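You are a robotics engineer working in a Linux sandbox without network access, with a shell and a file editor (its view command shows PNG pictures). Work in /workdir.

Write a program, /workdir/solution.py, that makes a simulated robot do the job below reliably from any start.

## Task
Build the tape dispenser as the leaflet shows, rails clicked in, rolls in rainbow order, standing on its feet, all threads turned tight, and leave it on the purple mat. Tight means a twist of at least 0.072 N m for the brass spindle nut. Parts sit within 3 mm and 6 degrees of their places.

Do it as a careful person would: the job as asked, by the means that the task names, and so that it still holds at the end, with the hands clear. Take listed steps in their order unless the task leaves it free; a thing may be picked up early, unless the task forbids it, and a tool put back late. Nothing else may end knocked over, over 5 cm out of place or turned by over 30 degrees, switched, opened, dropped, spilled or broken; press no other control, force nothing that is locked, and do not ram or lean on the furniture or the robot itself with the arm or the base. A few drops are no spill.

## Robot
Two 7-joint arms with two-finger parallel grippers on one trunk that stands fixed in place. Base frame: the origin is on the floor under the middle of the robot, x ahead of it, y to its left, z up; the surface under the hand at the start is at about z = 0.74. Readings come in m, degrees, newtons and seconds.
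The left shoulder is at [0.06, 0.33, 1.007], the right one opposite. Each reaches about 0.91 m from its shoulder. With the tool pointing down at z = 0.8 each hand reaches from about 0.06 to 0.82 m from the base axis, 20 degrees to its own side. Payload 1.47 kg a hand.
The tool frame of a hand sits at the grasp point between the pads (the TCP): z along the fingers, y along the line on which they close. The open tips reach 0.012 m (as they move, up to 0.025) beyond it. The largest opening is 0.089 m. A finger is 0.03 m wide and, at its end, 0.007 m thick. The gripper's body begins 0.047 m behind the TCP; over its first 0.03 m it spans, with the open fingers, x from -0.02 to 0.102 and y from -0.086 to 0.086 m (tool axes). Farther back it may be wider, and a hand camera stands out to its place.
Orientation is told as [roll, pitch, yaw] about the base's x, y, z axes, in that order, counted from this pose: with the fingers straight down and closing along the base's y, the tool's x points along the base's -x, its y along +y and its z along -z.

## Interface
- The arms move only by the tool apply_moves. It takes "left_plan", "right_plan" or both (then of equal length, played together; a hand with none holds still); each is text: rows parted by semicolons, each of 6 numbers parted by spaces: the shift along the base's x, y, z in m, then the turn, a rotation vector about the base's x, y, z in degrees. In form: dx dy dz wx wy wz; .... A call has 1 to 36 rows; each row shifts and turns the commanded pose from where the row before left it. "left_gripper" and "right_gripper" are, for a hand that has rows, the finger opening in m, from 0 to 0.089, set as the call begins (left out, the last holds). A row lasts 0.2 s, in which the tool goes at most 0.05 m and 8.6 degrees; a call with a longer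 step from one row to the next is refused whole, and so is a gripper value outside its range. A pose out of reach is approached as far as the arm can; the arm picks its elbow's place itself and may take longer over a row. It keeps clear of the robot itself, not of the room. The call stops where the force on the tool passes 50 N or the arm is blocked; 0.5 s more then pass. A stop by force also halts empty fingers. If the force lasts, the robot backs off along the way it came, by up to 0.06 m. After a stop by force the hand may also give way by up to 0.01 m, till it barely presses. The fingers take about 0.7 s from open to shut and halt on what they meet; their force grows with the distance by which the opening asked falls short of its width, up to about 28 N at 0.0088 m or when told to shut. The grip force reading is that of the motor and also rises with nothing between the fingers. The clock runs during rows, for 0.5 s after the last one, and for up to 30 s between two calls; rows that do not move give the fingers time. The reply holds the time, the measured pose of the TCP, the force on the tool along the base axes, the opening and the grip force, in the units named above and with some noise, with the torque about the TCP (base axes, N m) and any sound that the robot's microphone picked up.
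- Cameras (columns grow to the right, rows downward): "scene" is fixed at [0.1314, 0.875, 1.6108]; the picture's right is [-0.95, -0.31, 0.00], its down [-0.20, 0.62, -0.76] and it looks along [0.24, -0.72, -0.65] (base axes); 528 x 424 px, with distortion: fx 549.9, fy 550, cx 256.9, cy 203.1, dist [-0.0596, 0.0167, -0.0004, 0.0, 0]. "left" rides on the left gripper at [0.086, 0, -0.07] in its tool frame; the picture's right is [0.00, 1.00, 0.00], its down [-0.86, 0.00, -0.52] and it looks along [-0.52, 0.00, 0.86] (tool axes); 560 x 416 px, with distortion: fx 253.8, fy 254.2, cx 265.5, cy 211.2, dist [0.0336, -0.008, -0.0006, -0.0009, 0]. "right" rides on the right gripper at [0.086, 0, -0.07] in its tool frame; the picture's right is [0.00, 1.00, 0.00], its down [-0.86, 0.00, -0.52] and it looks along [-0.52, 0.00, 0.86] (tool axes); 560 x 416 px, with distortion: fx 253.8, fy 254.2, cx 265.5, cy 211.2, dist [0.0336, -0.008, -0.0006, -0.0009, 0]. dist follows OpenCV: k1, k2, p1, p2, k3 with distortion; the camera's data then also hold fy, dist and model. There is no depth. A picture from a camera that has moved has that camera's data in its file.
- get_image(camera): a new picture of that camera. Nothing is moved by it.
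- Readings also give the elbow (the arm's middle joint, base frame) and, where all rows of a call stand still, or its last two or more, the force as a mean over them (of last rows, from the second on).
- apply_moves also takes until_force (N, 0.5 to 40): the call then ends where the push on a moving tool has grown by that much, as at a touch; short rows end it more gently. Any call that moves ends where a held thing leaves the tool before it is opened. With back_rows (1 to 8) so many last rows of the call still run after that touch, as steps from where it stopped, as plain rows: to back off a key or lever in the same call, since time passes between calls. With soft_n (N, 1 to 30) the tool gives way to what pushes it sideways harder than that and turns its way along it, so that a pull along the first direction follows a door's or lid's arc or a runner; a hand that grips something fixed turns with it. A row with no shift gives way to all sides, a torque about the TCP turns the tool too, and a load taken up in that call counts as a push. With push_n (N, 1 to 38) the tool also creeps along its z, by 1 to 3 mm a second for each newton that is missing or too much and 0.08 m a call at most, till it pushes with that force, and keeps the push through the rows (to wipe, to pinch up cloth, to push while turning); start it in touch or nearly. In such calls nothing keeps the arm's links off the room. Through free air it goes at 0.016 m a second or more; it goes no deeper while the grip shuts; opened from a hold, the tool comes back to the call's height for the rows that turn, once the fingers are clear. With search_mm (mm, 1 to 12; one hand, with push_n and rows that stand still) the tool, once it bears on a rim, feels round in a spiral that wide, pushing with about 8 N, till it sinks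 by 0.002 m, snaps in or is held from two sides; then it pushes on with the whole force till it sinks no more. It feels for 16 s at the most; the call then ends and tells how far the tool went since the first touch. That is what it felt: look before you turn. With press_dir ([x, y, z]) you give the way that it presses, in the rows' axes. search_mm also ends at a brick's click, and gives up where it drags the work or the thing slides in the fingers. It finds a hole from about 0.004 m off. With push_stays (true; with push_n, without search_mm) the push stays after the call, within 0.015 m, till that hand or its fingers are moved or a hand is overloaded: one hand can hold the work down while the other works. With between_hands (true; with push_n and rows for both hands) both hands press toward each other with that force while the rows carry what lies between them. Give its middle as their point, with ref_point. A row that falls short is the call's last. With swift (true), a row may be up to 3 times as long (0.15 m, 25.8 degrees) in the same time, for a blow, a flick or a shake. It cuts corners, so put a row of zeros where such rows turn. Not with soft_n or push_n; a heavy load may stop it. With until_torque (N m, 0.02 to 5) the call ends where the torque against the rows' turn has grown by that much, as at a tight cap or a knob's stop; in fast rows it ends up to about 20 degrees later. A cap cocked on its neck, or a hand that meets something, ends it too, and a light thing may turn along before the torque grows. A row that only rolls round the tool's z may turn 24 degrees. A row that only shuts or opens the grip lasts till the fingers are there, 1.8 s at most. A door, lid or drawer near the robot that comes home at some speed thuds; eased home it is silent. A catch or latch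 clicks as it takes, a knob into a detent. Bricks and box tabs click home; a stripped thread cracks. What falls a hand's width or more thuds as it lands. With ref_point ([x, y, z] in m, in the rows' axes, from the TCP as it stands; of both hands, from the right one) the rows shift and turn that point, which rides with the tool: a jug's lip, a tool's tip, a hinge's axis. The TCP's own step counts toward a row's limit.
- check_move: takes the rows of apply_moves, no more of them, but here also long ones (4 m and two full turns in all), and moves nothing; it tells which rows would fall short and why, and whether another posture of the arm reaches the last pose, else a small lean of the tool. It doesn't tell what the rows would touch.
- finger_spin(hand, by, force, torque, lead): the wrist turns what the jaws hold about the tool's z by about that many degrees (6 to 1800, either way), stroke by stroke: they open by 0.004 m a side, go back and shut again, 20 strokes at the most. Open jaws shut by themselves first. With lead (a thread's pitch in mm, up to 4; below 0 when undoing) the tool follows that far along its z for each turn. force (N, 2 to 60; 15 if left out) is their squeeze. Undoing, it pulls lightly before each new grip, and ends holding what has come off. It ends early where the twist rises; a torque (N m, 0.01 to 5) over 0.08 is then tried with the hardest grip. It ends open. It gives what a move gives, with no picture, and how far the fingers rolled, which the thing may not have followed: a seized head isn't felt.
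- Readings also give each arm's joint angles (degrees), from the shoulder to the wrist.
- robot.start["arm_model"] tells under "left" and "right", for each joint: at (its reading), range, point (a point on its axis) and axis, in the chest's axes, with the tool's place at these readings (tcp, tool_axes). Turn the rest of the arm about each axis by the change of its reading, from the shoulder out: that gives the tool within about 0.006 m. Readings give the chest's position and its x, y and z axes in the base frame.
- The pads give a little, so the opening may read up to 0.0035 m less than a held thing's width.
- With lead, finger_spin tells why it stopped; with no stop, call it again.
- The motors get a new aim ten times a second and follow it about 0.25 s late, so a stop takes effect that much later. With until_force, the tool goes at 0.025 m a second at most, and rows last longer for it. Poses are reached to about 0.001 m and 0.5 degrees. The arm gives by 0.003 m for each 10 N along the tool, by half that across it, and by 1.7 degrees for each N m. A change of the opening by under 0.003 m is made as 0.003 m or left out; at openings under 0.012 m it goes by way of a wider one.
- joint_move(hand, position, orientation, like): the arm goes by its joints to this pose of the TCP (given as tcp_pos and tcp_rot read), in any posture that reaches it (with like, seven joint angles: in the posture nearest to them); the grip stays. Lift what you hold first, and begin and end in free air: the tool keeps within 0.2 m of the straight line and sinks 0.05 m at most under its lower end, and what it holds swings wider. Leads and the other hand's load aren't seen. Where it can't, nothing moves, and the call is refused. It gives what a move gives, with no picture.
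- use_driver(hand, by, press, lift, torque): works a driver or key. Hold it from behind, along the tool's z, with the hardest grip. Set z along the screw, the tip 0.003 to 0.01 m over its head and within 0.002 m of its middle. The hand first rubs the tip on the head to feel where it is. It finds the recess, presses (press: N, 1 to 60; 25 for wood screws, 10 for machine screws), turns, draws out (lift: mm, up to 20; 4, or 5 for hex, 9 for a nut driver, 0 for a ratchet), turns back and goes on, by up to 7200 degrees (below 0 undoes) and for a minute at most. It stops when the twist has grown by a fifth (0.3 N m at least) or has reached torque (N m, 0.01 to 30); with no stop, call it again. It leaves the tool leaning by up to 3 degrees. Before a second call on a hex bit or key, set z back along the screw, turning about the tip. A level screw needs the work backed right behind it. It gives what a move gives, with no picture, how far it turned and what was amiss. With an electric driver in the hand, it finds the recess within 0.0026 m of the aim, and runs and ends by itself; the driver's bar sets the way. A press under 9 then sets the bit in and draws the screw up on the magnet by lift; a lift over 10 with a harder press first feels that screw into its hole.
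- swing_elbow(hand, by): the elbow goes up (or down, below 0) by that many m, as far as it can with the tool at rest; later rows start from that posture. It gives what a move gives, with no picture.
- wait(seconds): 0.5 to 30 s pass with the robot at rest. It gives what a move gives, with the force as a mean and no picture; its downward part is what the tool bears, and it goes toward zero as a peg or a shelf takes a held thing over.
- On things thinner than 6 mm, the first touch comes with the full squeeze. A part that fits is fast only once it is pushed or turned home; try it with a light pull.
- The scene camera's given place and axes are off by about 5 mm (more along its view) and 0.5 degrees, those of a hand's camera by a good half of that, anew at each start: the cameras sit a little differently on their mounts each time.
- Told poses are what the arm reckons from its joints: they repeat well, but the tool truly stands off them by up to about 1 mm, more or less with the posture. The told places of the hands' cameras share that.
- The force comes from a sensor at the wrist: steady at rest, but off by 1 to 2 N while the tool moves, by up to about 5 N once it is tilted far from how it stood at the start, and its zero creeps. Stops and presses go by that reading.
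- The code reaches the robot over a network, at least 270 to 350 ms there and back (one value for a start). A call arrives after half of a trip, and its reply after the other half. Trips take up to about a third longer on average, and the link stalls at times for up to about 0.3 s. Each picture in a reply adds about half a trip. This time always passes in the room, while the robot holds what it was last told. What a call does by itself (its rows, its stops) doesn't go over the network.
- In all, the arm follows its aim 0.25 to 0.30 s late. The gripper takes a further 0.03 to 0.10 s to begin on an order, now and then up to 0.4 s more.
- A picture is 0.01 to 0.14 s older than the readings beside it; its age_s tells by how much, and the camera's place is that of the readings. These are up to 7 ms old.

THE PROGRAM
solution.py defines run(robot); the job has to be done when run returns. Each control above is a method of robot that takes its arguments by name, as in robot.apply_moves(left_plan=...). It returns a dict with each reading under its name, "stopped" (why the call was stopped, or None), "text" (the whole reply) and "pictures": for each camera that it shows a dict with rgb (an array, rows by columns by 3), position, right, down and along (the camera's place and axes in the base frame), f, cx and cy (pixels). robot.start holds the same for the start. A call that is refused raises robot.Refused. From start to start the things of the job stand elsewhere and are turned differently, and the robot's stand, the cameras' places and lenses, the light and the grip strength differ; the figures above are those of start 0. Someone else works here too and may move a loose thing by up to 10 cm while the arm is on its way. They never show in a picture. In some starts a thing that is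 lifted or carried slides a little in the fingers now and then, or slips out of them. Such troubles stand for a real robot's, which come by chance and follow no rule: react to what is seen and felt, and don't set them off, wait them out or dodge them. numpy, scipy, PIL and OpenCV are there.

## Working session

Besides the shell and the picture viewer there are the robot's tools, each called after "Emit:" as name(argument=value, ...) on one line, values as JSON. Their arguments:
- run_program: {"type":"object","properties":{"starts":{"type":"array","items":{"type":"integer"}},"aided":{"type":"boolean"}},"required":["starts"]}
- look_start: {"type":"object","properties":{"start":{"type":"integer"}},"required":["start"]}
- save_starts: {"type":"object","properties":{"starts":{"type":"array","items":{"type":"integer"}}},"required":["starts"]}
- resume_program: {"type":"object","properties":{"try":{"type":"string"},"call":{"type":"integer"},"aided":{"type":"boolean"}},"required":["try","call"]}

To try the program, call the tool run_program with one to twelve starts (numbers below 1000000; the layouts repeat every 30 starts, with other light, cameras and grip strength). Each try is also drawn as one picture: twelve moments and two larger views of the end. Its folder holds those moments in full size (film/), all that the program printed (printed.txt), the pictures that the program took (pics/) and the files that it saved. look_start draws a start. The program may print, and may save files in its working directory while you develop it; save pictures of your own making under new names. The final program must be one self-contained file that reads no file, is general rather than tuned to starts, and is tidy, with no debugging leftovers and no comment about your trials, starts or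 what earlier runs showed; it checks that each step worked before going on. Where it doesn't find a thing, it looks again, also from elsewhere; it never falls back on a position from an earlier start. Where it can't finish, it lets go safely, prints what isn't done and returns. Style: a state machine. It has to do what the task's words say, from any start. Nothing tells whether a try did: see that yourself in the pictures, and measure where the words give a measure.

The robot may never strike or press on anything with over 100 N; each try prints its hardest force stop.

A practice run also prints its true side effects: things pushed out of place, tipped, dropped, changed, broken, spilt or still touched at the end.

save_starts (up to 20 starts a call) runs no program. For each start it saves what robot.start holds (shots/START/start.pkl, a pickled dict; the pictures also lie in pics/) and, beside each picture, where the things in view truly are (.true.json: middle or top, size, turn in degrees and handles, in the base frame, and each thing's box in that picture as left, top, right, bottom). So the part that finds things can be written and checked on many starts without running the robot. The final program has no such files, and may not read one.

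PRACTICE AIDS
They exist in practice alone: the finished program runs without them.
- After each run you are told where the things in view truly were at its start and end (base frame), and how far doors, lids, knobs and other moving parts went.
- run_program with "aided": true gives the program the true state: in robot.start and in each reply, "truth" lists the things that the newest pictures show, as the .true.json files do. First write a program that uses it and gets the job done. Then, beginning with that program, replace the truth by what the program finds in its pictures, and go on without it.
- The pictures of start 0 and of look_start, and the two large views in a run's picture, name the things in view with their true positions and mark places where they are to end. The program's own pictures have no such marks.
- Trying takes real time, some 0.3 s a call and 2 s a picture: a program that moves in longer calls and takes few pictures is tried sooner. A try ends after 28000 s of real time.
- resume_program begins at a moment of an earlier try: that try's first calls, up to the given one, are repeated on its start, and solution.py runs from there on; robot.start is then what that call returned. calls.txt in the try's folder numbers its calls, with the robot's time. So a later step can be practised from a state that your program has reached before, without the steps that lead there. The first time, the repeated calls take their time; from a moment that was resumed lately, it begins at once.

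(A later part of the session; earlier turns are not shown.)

```bash
cd /workdir && cat src/a_*.py src/b_*.py src/c_*.py
```

```text
"""Builds the washi tape dispenser with a two-armed robot.

The work is a state machine that follows the leaflet: rails, rolls, end plate, nut, and
then the dispenser is turned onto its feet. Parts are found in the hand cameras' pictures
by fitting their outlines. Lengths are in metres and angles in degrees unless noted.
"""
import collections
import contextlib
import copy
import enum
import functools
import itertools

import cv2
import numpy as np
from scipy.ndimage import gaussian_filter1d
from scipy.optimize import minimize
from scipy.spatial import ConvexHull, cKDTree
from scipy.spatial.transform import Rotation

# ----------------------------------------------------------------------------- geometry

EX, EY, EZ = np.eye(3)
TOOL_DOWN = np.diag([-1.0, 1.0, -1.0])


def vec(*values):
    return np.array(values, float)


def norm(v):
    return np.linalg.norm(v, axis=-1)


def unit(v):
    return v / (norm(v)[..., None] + 1e-12)


def turn(rotvec):
    """Rotation matrix of a rotation vector in degrees."""
    return cv2.Rodrigues(np.radians(np.asarray(rotvec, float)))[0]


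def rotvec_of(R):
    return Rotation.from_matrix(R).as_rotvec(degrees=True)


def wrap(angle, period=360.0):
    return (angle + period / 2) % period - period / 2


def bearing(v):
    return float(np.degrees(np.arctan2(v[1], v[0])))


def angle_between(a, b):
    return float(np.degrees(np.arccos(np.clip(unit(a) @ unit(b), -1, 1))))


def tool_axes(side, lean=0.0):
    """The tool pointing down with its camera at the bearing side, fingers leaning that way."""
    return turn(EZ * (side + 180)) @ TOOL_DOWN @ turn(EY * lean)


def swing_of(R):
    """The shortest turn that leans a tool from straight down to these axes."""
    return unit(np.cross(-EZ, R[:, 2])) * angle_between(-EZ, R[:, 2])


def side_of(R):
    """The bearing of the tool's camera once the tool is swung back to straight down."""
    return bearing(turn(-swing_of(R)) @ R[:, 0])


class Pose:
    """A rigid placement. pose @ pose composes, pose(points) maps points out of the frame."""

    def __init__(self, p=(0, 0, 0), R=np.eye(3)):
        self.p, self.R = np.array(p, float), np.array(R, float)

    def __call__(self, points):
        return np.asarray(points, float) @ self.R.T + self.p

    def __matmul__(self, other):
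        return Pose(self(other.p), self.R @ other.R)

    def inverse(self):
        return Pose(-self.p @ self.R, self.R.T)

    def shifted(self, shift):
        return Pose(self.p + shift, self.R)

    def raised(self, height):
        return self.shifted(EZ * height)

    def turned(self, rotvec, pivot=None):
        R, pivot = turn(rotvec), self.p if pivot is None else pivot
        return Pose(pivot + R @ (self.p - pivot), R @ self.R)

    def backed(self, distance):
        return self.shifted(-distance * self.axis)

    @property
    def axis(self):
        return self.R[:, 2]

    @property
    def yaw(self):
        return bearing(self.R[:, 0])

    @property
    def tilt(self):
        return angle_between(self.axis, EZ)


# ------------------------------------------------------------------------------- shapes

MAT_TOP = 0.752
PLATE_THICK = 0.012
RAIL_HOLES = (vec(0.033, -0.015, 0), vec(-0.033, -0.015, 0))
FOOT_EDGE, HEAD_EDGE = -0.030, 0.024
SPINDLE_SHOULDER, SPINDLE_TOP = 0.120, 0.141
RAIL_LENGTH, RAIL_SEAT = 0.126, 0.004
SOCKETS = (vec(0, 0.028, RAIL_SEAT), vec(0, -0.028, RAIL_SEAT))
RAILS_WIDTH = 0.078
BLOCK_TOP = 0.036
ROLL_RADIUS, ROLL_HEIGHT = 0.020, 0.015
NUT_HEIGHT, NUT_PITCH = 0.014, 0.001
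RAINBOW = ("red", "orange", "yellow", "green", "teal", "blue", "purple")

# Middle and half width of hue, and least saturation, in a picture balanced on the mat.
COLOURS = {
    "red": (354, 15, 0.30), "orange": (26, 11, 0.36), "yellow": (51, 13, 0.26),
    "green": (112, 32, 0.18), "teal": (178, 22, 0.20), "blue": (226, 20, 0.28),
    "purple": (272, 20, 0.30), "wood": (14, 19, 0.17), "brass": (38, 20, 0.38),
}


def ring(radius, z, n=36):
    a = np.arange(n) * 2 * np.pi / n
    return np.c_[radius * np.cos(a), radius * np.sin(a), np.full(n, z)]


def rounded(corners, radius):
    """A convex polygon with its corners rounded."""
    corners, points = np.array(corners, float), []
    for i, corner in enumerate(corners):
        a, b = unit(corners[i - 1] - corner), unit(corners[(i + 1) % len(corners)] - corner)
        half = np.arccos(a @ b) / 2
        middle = corner + unit(a + b) * radius / np.sin(half)
        first, last = (corner + d * radius / np.tan(half) - middle for d in (a, b))
        points += [middle + radius * unit(first + (last - first) * t) for t in np.linspace(0, 1, 5)]
    return np.array(points)


class Solid:
    """A convex piece of a thing. A flat one is a mark on a face, such as a rim."""

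    def __init__(self, vertices, colour=None, flat=False):
        self.vertices, self.colour, self.flat = np.array(vertices, float), colour, flat
        if not flat:
            self.planes = np.unique(np.round(ConvexHull(self.vertices).equations, 6), axis=0)

    def crossing(self, eye, points):
        """Whether the rays from eye (at 0) through points (at 1) meet the solid, and where."""
        gap = self.planes[:, :3] @ eye + self.planes[:, 3] + 1e-4
        rate = (points - eye) @ self.planes[:, :3].T
        t = -gap / np.where(np.abs(rate) < 1e-12, 1e-12, rate)
        enter = np.where(rate < 0, t, -np.inf).max(1)
        leave = np.where(rate >= 0, t, np.inf).min(1)
        return (enter < leave) & (leave > 0), enter

    def moved(self, pose):
        solid = copy.copy(self)
        solid.vertices = pose(self.vertices)
        if not self.flat:
            normals = self.planes[:, :3] @ pose.R.T
            solid.planes = np.c_[normals, self.planes[:, 3] - normals @ pose.p]
        return solid

    def faces(self, eye):
        """Whether it shows to the eye. A mark does from the side on which its corners run anticlockwise."""
        a, b, c = self.vertices[:3]
        return not self.flat or np.cross(b - a, c - b) @ (eye - a) > 0


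def lathe(profile, colour=None):
    return Solid(np.vstack([ring(r, z) for r, z in profile]), colour)


def disc(radius, z, colour=None):
    return Solid(ring(radius, z), colour, flat=True)


def prism(outline, low, high, colour=None):
    return Solid(np.vstack([np.c_[outline, np.full(len(outline), z)] for z in (low, high)]), colour)


def box(xs, ys, zs, colour=None):
    return Solid([(x, y, z) for x in xs for y in ys for z in zs], colour)


def placed(shape, pose):
    return [solid.moved(pose) for solid in shape]


PLATE_OUTLINE = rounded([(-0.050, FOOT_EDGE), (0.050, FOOT_EDGE), (0.046, -0.006), (0.018, HEAD_EDGE),
                         (-0.018, HEAD_EDGE), (-0.046, -0.006)], 0.0047)
SPINDLE_PROFILE = [(0.0115, PLATE_THICK), (0.0115, 0.1167), (0.010, 0.1185)]
SPINDLE = [lathe(SPINDLE_PROFILE)]
PLATE = [prism(PLATE_OUTLINE, 0, PLATE_THICK, "wood")]
FRAME = PLATE + [lathe(SPINDLE_PROFILE, "wood"),
                 lathe([(0.005, 0.1185), (0.005, 0.1306), (0.004, 0.1316)], "wood"),
                 lathe([(0.003, 0.1316), (0.003, SPINDLE_TOP - 0.001), (0.002, SPINDLE_TOP)], "brass")]
RAIL = [lathe([(0.006, 0.008), (0.006, 0.116)]),
        lathe([(0.004, 0.116), (0.004, 0.123), (0.0026, RAIL_LENGTH)]),
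        lathe([(0.003, 0.0), (0.004, 0.002), (0.004, 0.008)])]
# A rail mirrors what is around it. Only what faces up has a colour of its own.
LYING_RAIL = [lathe([(0.0055, 0.010), (0.0055, 0.115)], "steel"), lathe([(0.004, 0.0), (0.004, 0.008)], "dark"), RAIL[1]]
STANDING_RAIL = [lathe([(0.006, 0.115), (0.006, 0.117), (0.003, RAIL_LENGTH)], "steel")]
TENON = np.vstack([ring(0.002, z, 8) for z in (-0.002, 0.001, 0.004, 0.007)])
BLOCK = [box((-0.015, 0.015), (-0.05, 0.05), (0, BLOCK_TOP), "wood")]
NUT = [lathe([(0.0108, 0), (0.0108, NUT_HEIGHT - 0.0008), (0.010, NUT_HEIGHT)], "brass"),
       disc(0.010, NUT_HEIGHT, "brass")]
ROLLS = {colour: [lathe([(ROLL_RADIUS, 0), (ROLL_RADIUS, ROLL_HEIGHT)], colour), disc(0.0133, ROLL_HEIGHT)]
         for colour in RAINBOW + ("black",)}
ENVELOPE = [prism(PLATE_OUTLINE, 0, SPINDLE_SHOULDER + PLATE_THICK + NUT_HEIGHT)]
FOOTPRINT = np.array([(x, FOOT_EDGE, z) for x in (-0.05, 0.05) for z in (0, SPINDLE_SHOULDER + PLATE_THICK)])

FULL_OPEN = 0.089


def tip_reach(opening):
    """How far the finger tips lie beyond the TCP: the fingers swing on links."""
    return 0.055 * np.sqrt(1 - (opening / 0.110 - 0.149) ** 2) - 0.0290


@functools.lru_cache(maxsize=64)
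def fingers(opening):
    """The fingers in the tool's frame, and the links that carry them."""
    tip, blades, links = tip_reach(opening), [], []
    root = tip - 0.040
    pad = rounded([(-0.0149, root), (0.0149, root), (0.0149, tip - 0.0015), (-0.0149, tip - 0.0015)], 0.0032)
    back = rounded([(-0.0156, root), (0.0156, root), (0.0156, tip), (-0.0156, tip)], 0.004)
    for sign in (-1, 1):
        def across(*depths):
            return [sign * (opening / 2 + d) for d in depths]
        blades += [Solid([(x, y, z) for x, z in pad for y in across(0.0002, 0.0022)], "dark"),
                   Solid([(x, y, z) for x, z in back for y in across(0.0022, 0.0075)], "dark"),
                   box((-0.0062, 0.0062), across(0.0022, 0.0154), (root, tip - 0.0106), "dark")]
        knuckle = [(y, z) for y in across(0.002, 0.030) for z in (tip - 0.051, tip - 0.039)]
        pivots = [(sign * y, -0.067) for y in (0.005, 0.068 + 0.2 * opening)]
        links.append(Solid([(x, y, z) for x in (-0.018, 0.018) for y, z in knuckle + pivots]))
    return blades, links


def slab(outline, half_width):
    """A piece of the gripper from its outline as seen along the closing line."""
    return Solid([(x, y, z) for x, z in outline for y in (-half_width, half_width)])


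BODY = [slab([(-0.020, -0.047), (0.031, -0.047), (0.038, -0.15), (-0.038, -0.15)], 0.051),
        slab([(0.073, -0.078), (0.098, -0.064), (0.109, -0.089), (0.086, -0.105), (0.033, -0.130)], 0.015),
        slab([(-0.057, -0.080), (-0.030, -0.080), (-0.030, -0.125), (-0.057, -0.125)], 0.025),
        lathe([(0.055, -0.30), (0.055, -0.145)])]


def gripper(opening):
    return sum(fingers(opening), BODY)


def cloud(shape, spacing=0.005):
    """Points along the edges of a shape's pieces, for telling how near it comes to the hand."""
    points = []
    for solid in shape:
        if not solid.flat:
            for triangle in solid.vertices[ConvexHull(solid.vertices).simplices]:
                for a, b in zip(triangle, np.roll(triangle, 1, 0)):
                    points.append(np.linspace(a, b, 2 + int(norm(b - a) / spacing)))
    points = np.vstack(points)
    return points[np.unique(np.round(points / spacing), axis=0, return_index=True)[1]]


def clearance(solids, pose, points):
    """The least distance from the solids, placed at the pose, to the points (0.1 at most)."""
    local, least = pose.inverse()(points), 0.1
    for solid in solids:
        if not solid.flat:
            near = local[((local > solid.vertices.min(0) - least) & (local < solid.vertices.max(0) + least)).all(1)]
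            if len(near):
                least = min(least, (near @ solid.planes[:, :3].T + solid.planes[:, 3]).max(1).min())
    return least


def lowest(solids, pose):
    return min(pose(solid.vertices)[:, 2].min() for solid in solids)


def above(solids, level):
    """The corners of what stands out above a level, of each upright solid that does."""
    return [np.maximum(solid.vertices, (-np.inf, -np.inf, level)) for solid in solids
            if solid.vertices[:, 2].max() > level]

# ------------------------------------------------------------------------------- vision

MAT_COLOUR = vec(0.78, 0.70, 0.84)
PALM = box((-0.03, 0.036), (-0.04, 0.04), (-0.066, -0.060))


class View:
    """One picture of a hand's camera, which sits at mount in the frame of the tool."""

    def __init__(self, picture, tool, opening, mount):
        self.tool, self.opening, self.mount = tool, opening, mount
        self.focal = vec(picture["f"], picture.get("fy", picture["f"]))
        self.centre = vec(picture["cx"], picture["cy"])
        self.dist = np.array(picture.get("dist", np.zeros(5)), float)
        rgb = picture["rgb"].astype(np.float32) / 255
        self.size = vec(rgb.shape[1], rgb.shape[0])
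        self.light = rgb ** 2.2
        smooth = cv2.GaussianBlur(rgb, (0, 0), 0.8)
        r, g, b = cv2.split(smooth)
        lilac = (b > 1.02 * g) & (b < 1.4 * g) & (r > 0.97 * g) & (r < 1.3 * g) & (g > 0.3) & (b < 0.99)
        lilac[int(0.9 * len(lilac)):] = False
        mat = np.median(smooth[lilac], 0) if lilac.mean() > 0.02 else MAT_COLOUR
        balanced = (smooth * MAT_COLOUR / mat).astype(np.float32)
        self.hue, self.saturation, self.value = cv2.split(cv2.cvtColor(balanced, cv2.COLOR_RGB2HSV))
        self.lilac = balanced @ vec(0.5, -1, 0.5) / (self.value + 0.05)
        self.glare = (r > 0.93) & (g > 0.93) & (g > (r + b) / 2 - 0.02)
        self.masks = {}
        self.free = self.unhidden(sum(fingers(opening), []))

    @property
    def camera(self):
        return self.tool @ self.mount

    def covered(self, bodies):
        """The pixels that convex bodies with these corners cover, with a margin."""
        hidden = np.zeros(self.hue.shape, np.uint8)
        for corners in bodies:
            cv2.fillConvexPoly(hidden, cv2.convexHull(self.project(corners).round().astype(np.int32)), 1)
        return cv2.dilate(hidden, np.ones((7, 7))) > 0

    def unhidden(self, solids):
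        """The pixels that neither these solids of the tool nor the gripper's body cover."""
        hidden = self.covered(self.tool(solid.vertices) for solid in solids + [PALM])
        hidden[:4] = hidden[:, :4] = hidden[:, -4:] = hidden[int(0.92 * len(hidden)):] = True
        return ~hidden

    def without(self, solids, level=0.0):
        """The same view with the pixels left out that these solids cover where they rise above the level."""
        view = copy.copy(self)
        view.free = self.free & ~self.covered(above(solids, level))
        return view

    def project(self, points, camera=None):
        camera = camera or self.camera
        c = (points - camera.p) @ camera.R
        depth = np.maximum(c[..., 2], 1e-3)
        x, y = np.clip(c[..., 0] / depth, -1.8, 1.8), np.clip(c[..., 1] / depth, -1.8, 1.8)
        k1, k2, p1, p2, k3 = self.dist
        r2 = x * x + y * y
        gain = 1 + r2 * (k1 + r2 * (k2 + r2 * k3))
        u = x * gain + 2 * p1 * x * y + p2 * (r2 + 2 * x * x)
        v = y * gain + p1 * (r2 + 2 * y * y) + 2 * p2 * x * y
        return np.stack([u, v], -1) * self.focal + self.centre

    def on_level(self, pixels, z=MAT_TOP):
        """Where the rays of these pixels meet the height z."""
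        K = np.array([[self.focal[0], 0, self.centre[0]], [0, self.focal[1], self.centre[1]], [0, 0, 1]])
        xy = cv2.undistortPoints(np.asarray(pixels, float).reshape(-1, 1, 2), K, self.dist).reshape(-1, 2)
        camera = self.camera
        rays = np.c_[xy, np.ones(len(xy))] @ camera.R.T
        return camera.p + rays * ((z - camera.p[2]) / np.minimum(rays[:, 2], -1e-3))[:, None]

    def at(self, image, pixels):
        index = np.clip(np.round(pixels), 0, self.size - 1).astype(int)
        return image[index[..., 1], index[..., 0]]

    def mask(self, colour):
        if colour not in self.masks:
            hue, saturation, value = self.hue, self.saturation, self.value
            if colour == "dark":
                mask = (value < 0.42) & (saturation * value < 0.09) & ((value < 0.28) | (self.lilac < 0.07))
            elif colour == "black":
                mask = (value < 0.52) & (saturation * value < 0.09) & ((value < 0.28) | (self.lilac < 0.105))
            elif colour == "steel":
                greyer = cv2.morphologyEx(self.lilac, cv2.MORPH_BLACKHAT, np.ones((25, 25))) > 0.045
                mask = (greyer | (self.lilac < 0.06)) & (saturation < 0.15) & (value > 0.35)
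            elif colour == "mat":
                mask = (np.abs(wrap(hue - 280)) < 50) & (saturation < 0.28) & (saturation > 0.06) & (value > 0.3)
                mask &= self.mask("black") == 0
            else:
                middle, half_width, least = COLOURS[colour]
                mask = (np.abs(wrap(hue - middle)) < half_width) & (saturation > least) & (value > 0.1)
                mask &= saturation * value > (0.12 if colour in RAINBOW else 0.05)
                if colour == "brass":
                    mask |= self.glare | (np.abs(hue - 52) < 18) & (value > 0.8) & (self.lilac < 0.02)
            self.masks[colour] = mask.astype(np.float32)
        return self.masks[colour]

    def mat_area(self):
        """The pixels within the mat's outline."""
        if "area" not in self.masks:
            mat = cv2.morphologyEx((self.mask("mat") * self.free).astype(np.uint8), cv2.MORPH_OPEN, np.ones((9, 9)))
            _, labels, stats, _ = cv2.connectedComponentsWithStats(mat)
            sizes = stats[:, cv2.CC_STAT_AREA] * (np.arange(len(stats)) > 0)
            points = cv2.findNonZero((sizes[labels] > max(0.2 * sizes.max(), 2000)).astype(np.uint8))
            self.masks["area"] = np.zeros_like(mat)
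            if points is not None:
                cv2.fillConvexPoly(self.masks["area"], cv2.convexHull(points), 1)
        return self.masks["area"]

    def share(self, points, colour=None):
        """The share of these points that are in sight and, if one is given, show the colour."""
        return float(self.at(self.free * self.mask(colour) if colour else self.free, self.project(points)).mean())

    def outline(self, shape, pose, around=(), free=None):
        """Points on the shape's visible outline: in its frame, as pixels, their normals, colours and tolerances."""
        camera, found = self.camera, []
        eye = pose.inverse()(camera.p)
        for solid in shape:
            local = (camera.inverse() @ pose)(solid.vertices)
            if local[:, 2].min() < 0.015 or not solid.faces(eye):
                continue
            first = cv2.convexHull((1000 * local[:, :2] / local[:, 2:]).astype(np.float32), returnPoints=False)[:, 0]
            second = np.roll(first, -1)
            pixels = self.project(pose(solid.vertices))
            sides = pixels[second] - pixels[first]
            ends = np.r_[0, np.cumsum(norm(sides))]
            along = np.arange(1.0, ends[-1], max(2.0, ends[-1] / 150))
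            i = np.searchsorted(ends, along) - 1
            part = ((along - ends[i]) / norm(sides)[i])[:, None]
            points = solid.vertices[first[i]] * (1 - part) + solid.vertices[second[i]] * part
            pixels = self.project(pose(points))
            keep = self.at(self.free if free is None else free, pixels)
            for other in shape:
                if other is not solid and not other.flat:
                    met, enter = other.crossing(eye, points)
                    alike = other.colour == solid.colour and not solid.flat
                    keep &= ~(met & (alike | (enter < 0.998)))
            for other in around:
                if not other.flat:
                    met, enter = other.crossing(camera.p, pose(points))
                    keep &= ~(met & (enter < 0.998))
            normals = unit(sides[i]) @ [[0, -1], [1, 0]]
            colours = np.full(len(points), str(solid.colour), "U8")
            tolerances = np.maximum(0.8, 0.0005 * self.focal[0] / norm(points - eye))
            found.append([column[keep] for column in (points, pixels, normals, colours, tolerances)])
        return [np.concatenate(column) for column in zip(*found)] if found else [np.zeros((0, 3))] * 5

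    def edges(self, pixels, normals, colours, reach):
        """The likeliest edge along each normal: its distance in pixels and its strength."""
        step = 0.25 if reach < 4 else 0.5
        t = np.arange(-reach - 4, reach + 4.01, step)
        sideways = normals @ [[0, 1], [-1, 0]]
        grid = pixels[:, None] + normals[:, None] * t[None, :, None]

        def profile(image, offset=0.0):
            at = (grid + offset * sideways[:, None]).astype(np.float32)
            return cv2.remap(image, at[..., 0], at[..., 1], cv2.INTER_LINEAR, borderMode=cv2.BORDER_REPLICATE)

        light = sum(profile(self.light, offset) for offset in (-1, 0, 1)) / 3
        change = gaussian_filter1d(light, 0.7 / step, axis=1, order=1) / step
        level = gaussian_filter1d(light, 2.5 / step, axis=1) + 0.004
        shade = (change * unit(level)).sum(2)
        size = norm(change - 0.5 * shade[..., None] * unit(level))
        peak = (size >= np.roll(size, 1, 1)) & (size > np.roll(size, -1, 1)) & (np.abs(t) <= reach)
        strength = size / norm(level) ** 0.55
        merit = np.minimum(strength, 0.08) * peak * np.exp(-0.5 * (t / reach) ** 2)
        merit[np.isin(colours, ("wood", "dark", "black"))[:, None] & (change[..., 2] < 0.15 * norm(change))] *= 0.1
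        for colour in set(colours) - {"None"}:
            rows, shift = colours == colour, int((3.5 if colour == "wood" else 2.5) / step)
            inside = gaussian_filter1d(profile(self.mask(colour))[rows], 1 / step, axis=1)
            merit[rows] *= 0.2 + np.clip(np.roll(inside, shift, 1) - np.roll(inside, -shift, 1), 0, 1)
        rows, best = np.arange(len(pixels)), np.clip(merit.argmax(1), 1, len(t) - 2)
        a, b, c = (size[rows, best + k] for k in (-1, 0, 1))
        fine = np.clip((a - c) / (2 * (a - 2 * b + c) - 1e-12), -1, 1)
        return t[best] + step * fine, np.where(merit[rows, best] > 0, strength[rows, best], 0)


def spread(shift, tilt=0.0, yaw=0.0, height=None):
    """How far a fit may move a thing from its guess: x, y, z and turns about them."""
    return vec(shift, shift, shift if height is None else height, tilt, tilt, yaw)


ON_MAT = spread(0.02, yaw=20, height=0.0)
PERCHED = spread(0.0015, tilt=1.5, yaw=2, height=0.004)
ADRIFT = spread(0.02, tilt=15, yaw=20, height=0.01)
FIXED = spread(0.0)
MOUNT_SPREAD = spread(0.008, 0.3, 0.3)


class Match:
    """A fitted pose. support is the share of its visible outline, of count points, that lies on edges."""

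    def __init__(self, pose, support, count):
        self.pose, self.support, self.count = pose, support, count

    def merit(self, count):
        """The support, if it rests on so many points at least."""
        return self.support if self.count >= count else 0.0


def fit(views, shape, guess, freedom, reaches=(8, 5, 3, 2, 1.5), around=(), axes=np.eye(3), pivot=(0, 0, 0)):
    """Fit a shape's outline to the edges in the views. freedom counts in axes, about the shape's pivot."""
    pivot = guess(pivot)

    def pose_of(x):
        return guess.turned(axes @ (x[3:] * freedom[3:]), pivot).shifted(axes @ (x[:3] * freedom[:3]))

    def trace(x):
        return [(view,) + tuple(view.outline(shape, pose_of(x), around)) for view in views]

    x, support, count = snap_to_edges(trace, lambda x, view, points: view.project(pose_of(x)(points)), freedom > 0, reaches)
    return Match(pose_of(x), support, count)


def snap_to_edges(trace, project, active, reaches):
    """Move the unknowns x, each of prior spread 1, until the traced outlines lie on edges."""
    x, support, count = np.zeros(len(active)), 0.0, 0
    steps = np.eye(len(x))[active] * 1e-3
    for reach in reaches:
        found = []
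        for view, points, pixels, normals, colours, tolerances in trace(x):
            if len(points):
                moves = [((project(x + s, view, points) - pixels) * normals).sum(1) / 1e-3 for s in steps]
                slopes = np.reshape(moves, (len(steps), len(points))).T
                found.append((*view.edges(pixels, normals, colours, reach), slopes, tolerances))
        if not found:
            return x, 0.0, 0
        error, strength, J, tolerance = (np.concatenate(column) for column in zip(*found))
        trust, move = np.clip(strength / 0.025, 0, 1) ** 2, np.zeros(len(steps))
        for width in np.geomspace(reach, max(reach / 5, 0.35), 6):
            weight = trust / (1 + ((error - J @ move) / width) ** 2) ** 2 / max(width, 1.0) ** 2
            move = np.linalg.solve((J.T * weight) @ J + np.eye(len(steps)), J.T @ (weight * error) - x[active])
        x[active] += move
        support, count = float(np.mean((np.abs(error - J @ move) < tolerance) & (strength > 0.008))), len(error)
    return x, support, count


def calibrate(views, shape=None, guess=None):
    """Find where the views' camera sits on the tool: from the fingers and, if given, a thing on the mat."""
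    mount = views[0].mount
    freedom = np.r_[MOUNT_SPREAD, FIXED if shape is None else spread(0.01, yaw=5, height=0.003)]

    def mount_of(x):
        return mount @ Pose(x[:3] * freedom[:3], turn(x[3:6] * freedom[3:6]))

    def pose_of(x):
        return guess.turned(x[9:] * freedom[9:]).shifted(x[6:9] * freedom[6:9])

    def trace(x):
        traces = []
        for view in views:
            view.mount = mount_of(x)
            blades, links = fingers(view.opening)
            points, *rest = view.outline(blades, view.tool, free=view.unhidden(links))
            traces.append((view, np.c_[view.tool(points), np.zeros(len(points))], *rest))
            if shape is not None:
                points, *rest = view.outline(shape, pose_of(x))
                traces.append((view, np.c_[points, np.ones(len(points))], *rest))
        return traces

    def project(x, view, points):
        world = pose_of(x)(points[:, :3]) if points[0, 3] else points[:, :3]
        return view.project(world, view.tool @ mount_of(x))

    reaches = (24, 16, 10, 6, 4, 2.5, 1.5, 1.5) if shape is None else (4, 2.5, 1.5, 1.5)
    x, support, count = snap_to_edges(trace, project, freedom > 0, reaches)
    for view in views:
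        view.mount = mount_of(x)
        view.free = view.unhidden(sum(fingers(view.opening), []))
    return Match(mount_of(x), support, count), None if shape is None else pose_of(x)
```

```bash
cd /workdir && cat src/d_*.py src/e_*.py
```

```text
# ------------------------------------------------------------------------------- search


def templates(view, shape, pose):
    """For each colour of a shape, weights that favour it where it shows and not around the shape."""
    solids = [solid for solid in placed(shape, pose) if solid.faces(view.camera.p)]
    solids.sort(key=lambda solid: -norm(solid.vertices - view.camera.p).max())
    hulls = [cv2.convexHull(view.project(solid.vertices).astype(np.float32))[:, 0] for solid in solids]
    low = np.floor(np.vstack(hulls).min(0)).astype(int) - 6
    width, height = np.minimum(np.ceil(np.vstack(hulls).max(0)).astype(int) + 7 - low, 700)
    colours, labels = list({solid.colour: None for solid in solids}), np.zeros((height, width), np.uint8)
    for solid, hull in zip(solids, hulls):
        cv2.fillConvexPoly(labels, np.round((hull - low) * 16).astype(np.int32), 1 + colours.index(solid.colour), shift=4)
    whole = np.minimum(labels, 1)
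    rim = cv2.dilate(whole, np.ones((11, 11))) - cv2.dilate(whole, np.ones((3, 3)))
    areas = {colour: cv2.erode(np.uint8(labels == 1 + i), np.ones((3, 3)))
             for i, colour in enumerate(colours) if colour}
    total = sum(np.sqrt(area.sum()) for area in areas.values())
    return low, {colour: np.float32((area / area.sum() - rim / max(rim.sum(), 1)) * np.sqrt(area.sum()) / total)
                 for colour, area in areas.items() if area.any()}


def likeness(view, shape, pose, roam=0):
    """How well its colours fill the shape (1 at best) if it may roam by so many pixels, and its shift."""
    low, weights = templates(view, shape, pose)
    scores = np.zeros((2 * roam + 1, 2 * roam + 1), np.float32)
    for colour, weight in weights.items():
        size = (weight.shape[1] + 2 * roam, weight.shape[0] + 2 * roam)
        window = cv2.warpAffine((view.mask(colour) - 0.5) * view.free, np.c_[np.eye(2), roam - low], size)
        scores += cv2.matchTemplate(window, weight, cv2.TM_CCORR)
    _, best, _, place = cv2.minMaxLoc(scores)
    return best, np.array(place) - roam


def blobs(mask):
    """The middles and the sizes, in pixels, of the largest patches of a mask."""
    _, _, stats, middles = cv2.connectedComponentsWithStats(
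        cv2.morphologyEx(mask.astype(np.uint8), cv2.MORPH_OPEN, np.ones((2, 2))))
    areas = stats[:, cv2.CC_STAT_AREA]
    return [(middles[i], np.sqrt(areas[i])) for i in np.argsort(-areas[1:])[:10] + 1 if 25 <= areas[i] < 30000]


def search(view, shape, anchors, rests, patches):
    """The likeliest poses of a shape that lies in one of its rests, with one of its anchors on a patch."""
    guesses = []
    for middle, size in patches:
        tried = []
        for rest, anchor in itertools.product(rests, anchors):
            level = MAT_TOP + rest(anchor)[2]
            start = view.on_level(middle, level)[0]
            pose = rest.shifted(start - rest(anchor))
            score, shift = likeness(view, shape, pose, roam=12 + int(size / 3))
            tried.append((score, pose.shifted(view.on_level(middle + shift, level)[0] - start)))
        guesses += likeliest(tried, 2)
    return [pose for _, pose in likeliest(guesses, 5)]


def likeliest(guesses, count):
    return [guess for guess in sorted(guesses, key=lambda guess: -guess[0])[:count] if guess[0] > 0.4]


def climb(views, shape, guess, freedom, pivot):
    """Move a shape from a guess to where its colours fill it best."""
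    steps = np.diag(freedom)[freedom > 0] / 8

    def pose_of(x):
        return guess.turned((x @ steps)[3:], guess(pivot)).shifted((x @ steps)[:3])

    def cost(x):
        return 0.002 * x @ x - np.mean([likeness(view, shape, pose_of(x))[0] for view in views])

    start = np.vstack([np.zeros(len(steps)), np.eye(len(steps))])
    options = dict(initial_simplex=start, maxfev=18 * len(steps))
    return pose_of(minimize(cost, start[0], method="Nelder-Mead", options=options).x)


def resting(shape, tilt=(0, 0, 0), step=360, span=360):
    """The poses in which a shape, tilted so, lies on level ground: one for each step of yaw."""
    poses = [Pose(R=turn(EZ * yaw) @ turn(tilt)) for yaw in range(0, span, step)]
    return [pose.raised(-lowest(shape, pose)) for pose in poses]
# --------------------------------------------------------------------------------- arms

CAMERA_MOUNT = Pose((0.086, 0, -0.07), turn(EY * -31.1) @ turn(EZ * 90))


class Setback(Exception):
    """A step did not work and has to be tried again."""


class Kinematics:
    """One arm's chain of joints, from the model that the robot tells."""

    def __init__(self, model, chest):
        self.at, self.limits = np.array(model["at"]), np.array(model["range"])
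        self.points, self.axes = chest(model["point"]), unit(np.array(model["axis"])) @ chest.R.T
        self.tool = chest @ Pose(model["tcp"], Rotation.from_matrix(np.array(model["tool_axes"]).T).as_matrix())
        self.shoulder = self.points[0]
        self.sense = np.sign(self.axes[0, 2])

    def forward(self, angles):
        link, points, axes = Pose(), [], []
        for axis, point, change in zip(self.axes, self.points, angles - self.at):
            points.append(link(point))
            axes.append(link.R @ axis)
            link = link @ Pose().turned(axis * change, point)
        return link @ self.tool, np.array(points), np.array(axes)

    def heading(self, pose):
        return bearing(pose.p - self.shoulder)

    def approach(self, angles, pose):
        """Move all joints but the third toward a pose. Gives the angles and whether they got there."""
        angles, free = angles.copy(), [0, 1, 3, 4, 5, 6]
        for _ in range(25):
            tool, points, axes = self.forward(angles)
            error = np.r_[pose.p - tool.p, 0.3 * np.radians(rotvec_of(pose.R @ tool.R.T))]
            if norm(error) < 5e-4:
                return angles, True
            J = np.hstack([np.cross(axes, tool.p - points), 0.3 * axes])[free].T
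            step = np.degrees(np.linalg.solve(J.T @ J + 1e-4 * np.eye(6), J.T @ error))
            angles[free] += step * min(1.0, 25 / np.abs(step).max())
        return angles, False

    def solve(self, pose):
        """Joint angles for a pose with the elbow straight up, or None where that is not easy to reach."""
        heading, swing = self.heading(pose), swing_of(pose.R)
        angles = vec(self.sense * heading, 10, 0, 120, 0, 50, -self.sense * wrap(side_of(pose.R) - heading))
        wrist = pose.backed(0.25).p
        for share in np.linspace(1, 0, 1 + int(norm(swing) // 15))[:-1]:
            angles, _ = self.approach(angles, pose.turned(-swing * share, (pose.p + wrist) / 2))
        angles, there = self.approach(angles, pose)
        inside = (angles > self.limits[:, 0] + 12) & (angles < self.limits[:, 1] - 12)
        wrist = self.forward(angles)[1][5]
        roomy = wrist[2] > MAT_TOP + 0.09 and wrist[0] > 0.12 and angles[1] > -72 and angles[3] > 48
        return angles if there and inside.all() and roomy else None


class Link:
    """The line to the robot. It keeps the latest readings and the sounds heard."""

    def __init__(self, robot):
        self.robot, self.readings, self.sounds = robot, robot.start, ""

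    def call(self, control, **arguments):
        try:
            self.readings = getattr(self.robot, control)(**arguments)
        except self.robot.Refused as refusal:
            raise Setback(f"the robot refused a move: {refusal}")
        self.sounds += " ".join(line for line in self.readings["text"].splitlines() if line.startswith("heard"))
        return self.readings["stopped"]


class Arm:
    """One arm. target is its commanded pose; load is the part that it holds, at grip in the tool's frame."""

    def __init__(self, link, hand):
        self.link, self.hand, start = link, hand, link.robot.start
        chest = Pose(start["chest position"], np.array(start["chest axes"]).T)
        self.kinematics = Kinematics(start["arm_model"][hand], chest)
        self.rest = Pose(self.kinematics.shoulder * (1, 1.4, 0) + (0.27, 0, 1.0), tool_axes(0))
        self.mount, self.tuned = CAMERA_MOUNT, False
        self.load = self.grip = self.span = None
        self.bracing = False
        self.target = self.pose

    def reading(self, name):
        return np.array(self.link.readings[f"{self.hand}_{name}"])

    @property
    def pose(self):
        return Pose(self.reading("tcp_pos"),
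                    Rotation.from_euler("xyz", self.reading("tcp_rot"), degrees=True).as_matrix() @ TOOL_DOWN)

    @property
    def width(self):
        return float(self.reading("width"))

    @property
    def twisted(self):
        """Whether the upper arm has rolled far from where the elbow is straight up."""
        return abs(self.reading("joint angles")[2]) > 75

    @property
    def held(self):
        """Where the load is."""
        return self.pose @ self.grip

    @property
    def skew(self):
        """The lean that the tool has when its load is upright."""
        return bearing((-self.grip.axis[2], self.grip.axis[0]))

    def solids(self, opening=0.0):
        """The gripper and its load, in the tool's frame."""
        return gripper(round(max(self.width, opening), 3)) + (placed(self.load.shape, self.grip) if self.load else [])

    def facing(self, point, side, lean=0.0):
        """The tool's pose at a point with the camera on that side of the arm's heading."""
        return Pose(point, tool_axes(self.kinematics.heading(Pose(point)) + side, lean))

    def side(self, pose):
        """On which side of the arm's heading the camera is at this pose of the tool."""
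        return wrap(side_of(pose.R) - self.kinematics.heading(pose))

    def reaches(self, *poses):
        return all(self.kinematics.solve(pose) is not None for pose in poses)

    def distance(self, point):
        return norm((point - self.kinematics.shoulder)[..., :2])

    def view(self, picture):
        return View(picture, self.pose, self.width, self.mount)

    def look(self):
        return self.view(self.link.robot.get_image(camera=self.hand)["pictures"][self.hand])

    def play(self, poses, opening=None, **options):
        """Command one row for each pose. Gives why the rows were stopped, or None."""
        if opening is not None:
            options[f"{self.hand}_gripper"] = float(opening)
        for first in range(0, len(poses), 36):
            chain = [self.target] + poses[first:first + 36]
            rows = [np.r_[b.p - a.p, rotvec_of(b.R @ a.R.T)] for a, b in zip(chain, chain[1:])]
            plan = ";".join(" ".join(f"{value:.6f}" for value in row) for row in rows)
            stopped = self.link.call("apply_moves", **{f"{self.hand}_plan": plan}, **options)
            self.target = chain[-1]
            if stopped:
                way, off = unit(chain[-1].p - chain[0].p), self.pose.p - chain[-1].p
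                on_line = norm(off - way * (way @ off)) < 0.003 and "measured one" not in stopped
                on_line &= norm(rotvec_of(self.pose.R @ chain[-1].R.T)) < 1.5
                self.target = chain[-1].shifted(way * (way @ off)) if on_line else self.pose
            self.check_load()
            if stopped:
                return stopped
        return None

    def seize(self, part, grip):
        """Count what the fingers have shut on as the load."""
        part.lose()
        self.load, self.grip, self.span, part.held = part, grip, self.width, True

    def unload(self):
        part, self.load = self.load, None
        part.lose(self.held)
        return part

    def check_load(self):
        if self.load and self.width < self.span - 0.004:
            raise Setback(f"the {self.unload().name} slipped out of the fingers")

    def release(self, play):
        """Let go of the load. Where it is has to be seen afterwards."""
        self.unload()
        self.set_jaws(min(self.span + play, FULL_OPEN))

    def go(self, *goals, step=0.03, opening=None, still=1, **options):
        """Go straight through the goals, by at most step in a row."""
        poses = [self.target]
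        for goal in goals:
            last = poses[-1]
            shift, rotation = goal.p - last.p, rotvec_of(goal.R @ last.R.T)
            count = int(max(np.ceil(norm(shift) / step - 1e-3), np.ceil(norm(rotation) / 8.3 - 1e-3)))
            poses += [last.turned(rotation * t).shifted(shift * t) for t in np.linspace(0, 1, count + 1)[1:]]
        return self.play(poses[1:] + poses[-1:] * still, opening, **options)

    def feel(self, goal, force, step=0.002):
        """Go slowly to the goal. Tells whether the tool met something on the way."""
        return self.go(goal, step=step, still=0, until_force=force) is not None

    def aim(self, goal, point):
        """Bring a point that rides with the tool closely to where the goal puts it."""
        self.go(goal, step=0.015)
        for _ in range(2):
            miss = (goal(point) - self.pose(point)) * (1, 1, 0)
            if norm(miss) > 0.0008:
                self.target = self.target.shifted(-0.6 * miss)
                self.go(goal)

    def screw(self, angle, step, sink=0.0, pivot=None, **options):
        """Turn about the plumb line through the pivot, clockwise from above, and sink meanwhile."""
        shares = np.linspace(0, 1, int(np.ceil(abs(angle) / step)) + 1)[1:]
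        return self.play([self.target.turned(-EZ * angle * t, pivot).raised(-sink * t) for t in shares], **options)

    def set_jaws(self, opening):
        self.play([self.target] * 4, opening)

    def jump(self, pose):
        """Go by the joints, which also brings the elbow up."""
        angles = Rotation.from_matrix(pose.R @ TOOL_DOWN).as_euler("xyz", degrees=True)
        self.link.call("joint_move", hand=self.hand, position=pose.p.tolist(), orientation=angles.tolist(),
                       like=self.kinematics.solve(pose).tolist())
        self.target = pose

    def line(self, goal, step):
        """Poses from here to the goal, rolling the way that keeps the wrist within its range."""
        ends = []
        for pose in (self.target, goal):
            heading = self.kinematics.heading(pose)
            ends.append(np.r_[pose.p, swing_of(pose.R), heading + wrap(side_of(pose.R) - heading)])
        change = ends[1] - ends[0]
        count = int(max(1, np.ceil(norm(change[:3]) / step), np.ceil(norm(change[3:]) / 8)))
        return [Pose(v[:3], turn(v[3:6]) @ tool_axes(v[6])) for v in np.linspace(*ends, count + 1)]
```

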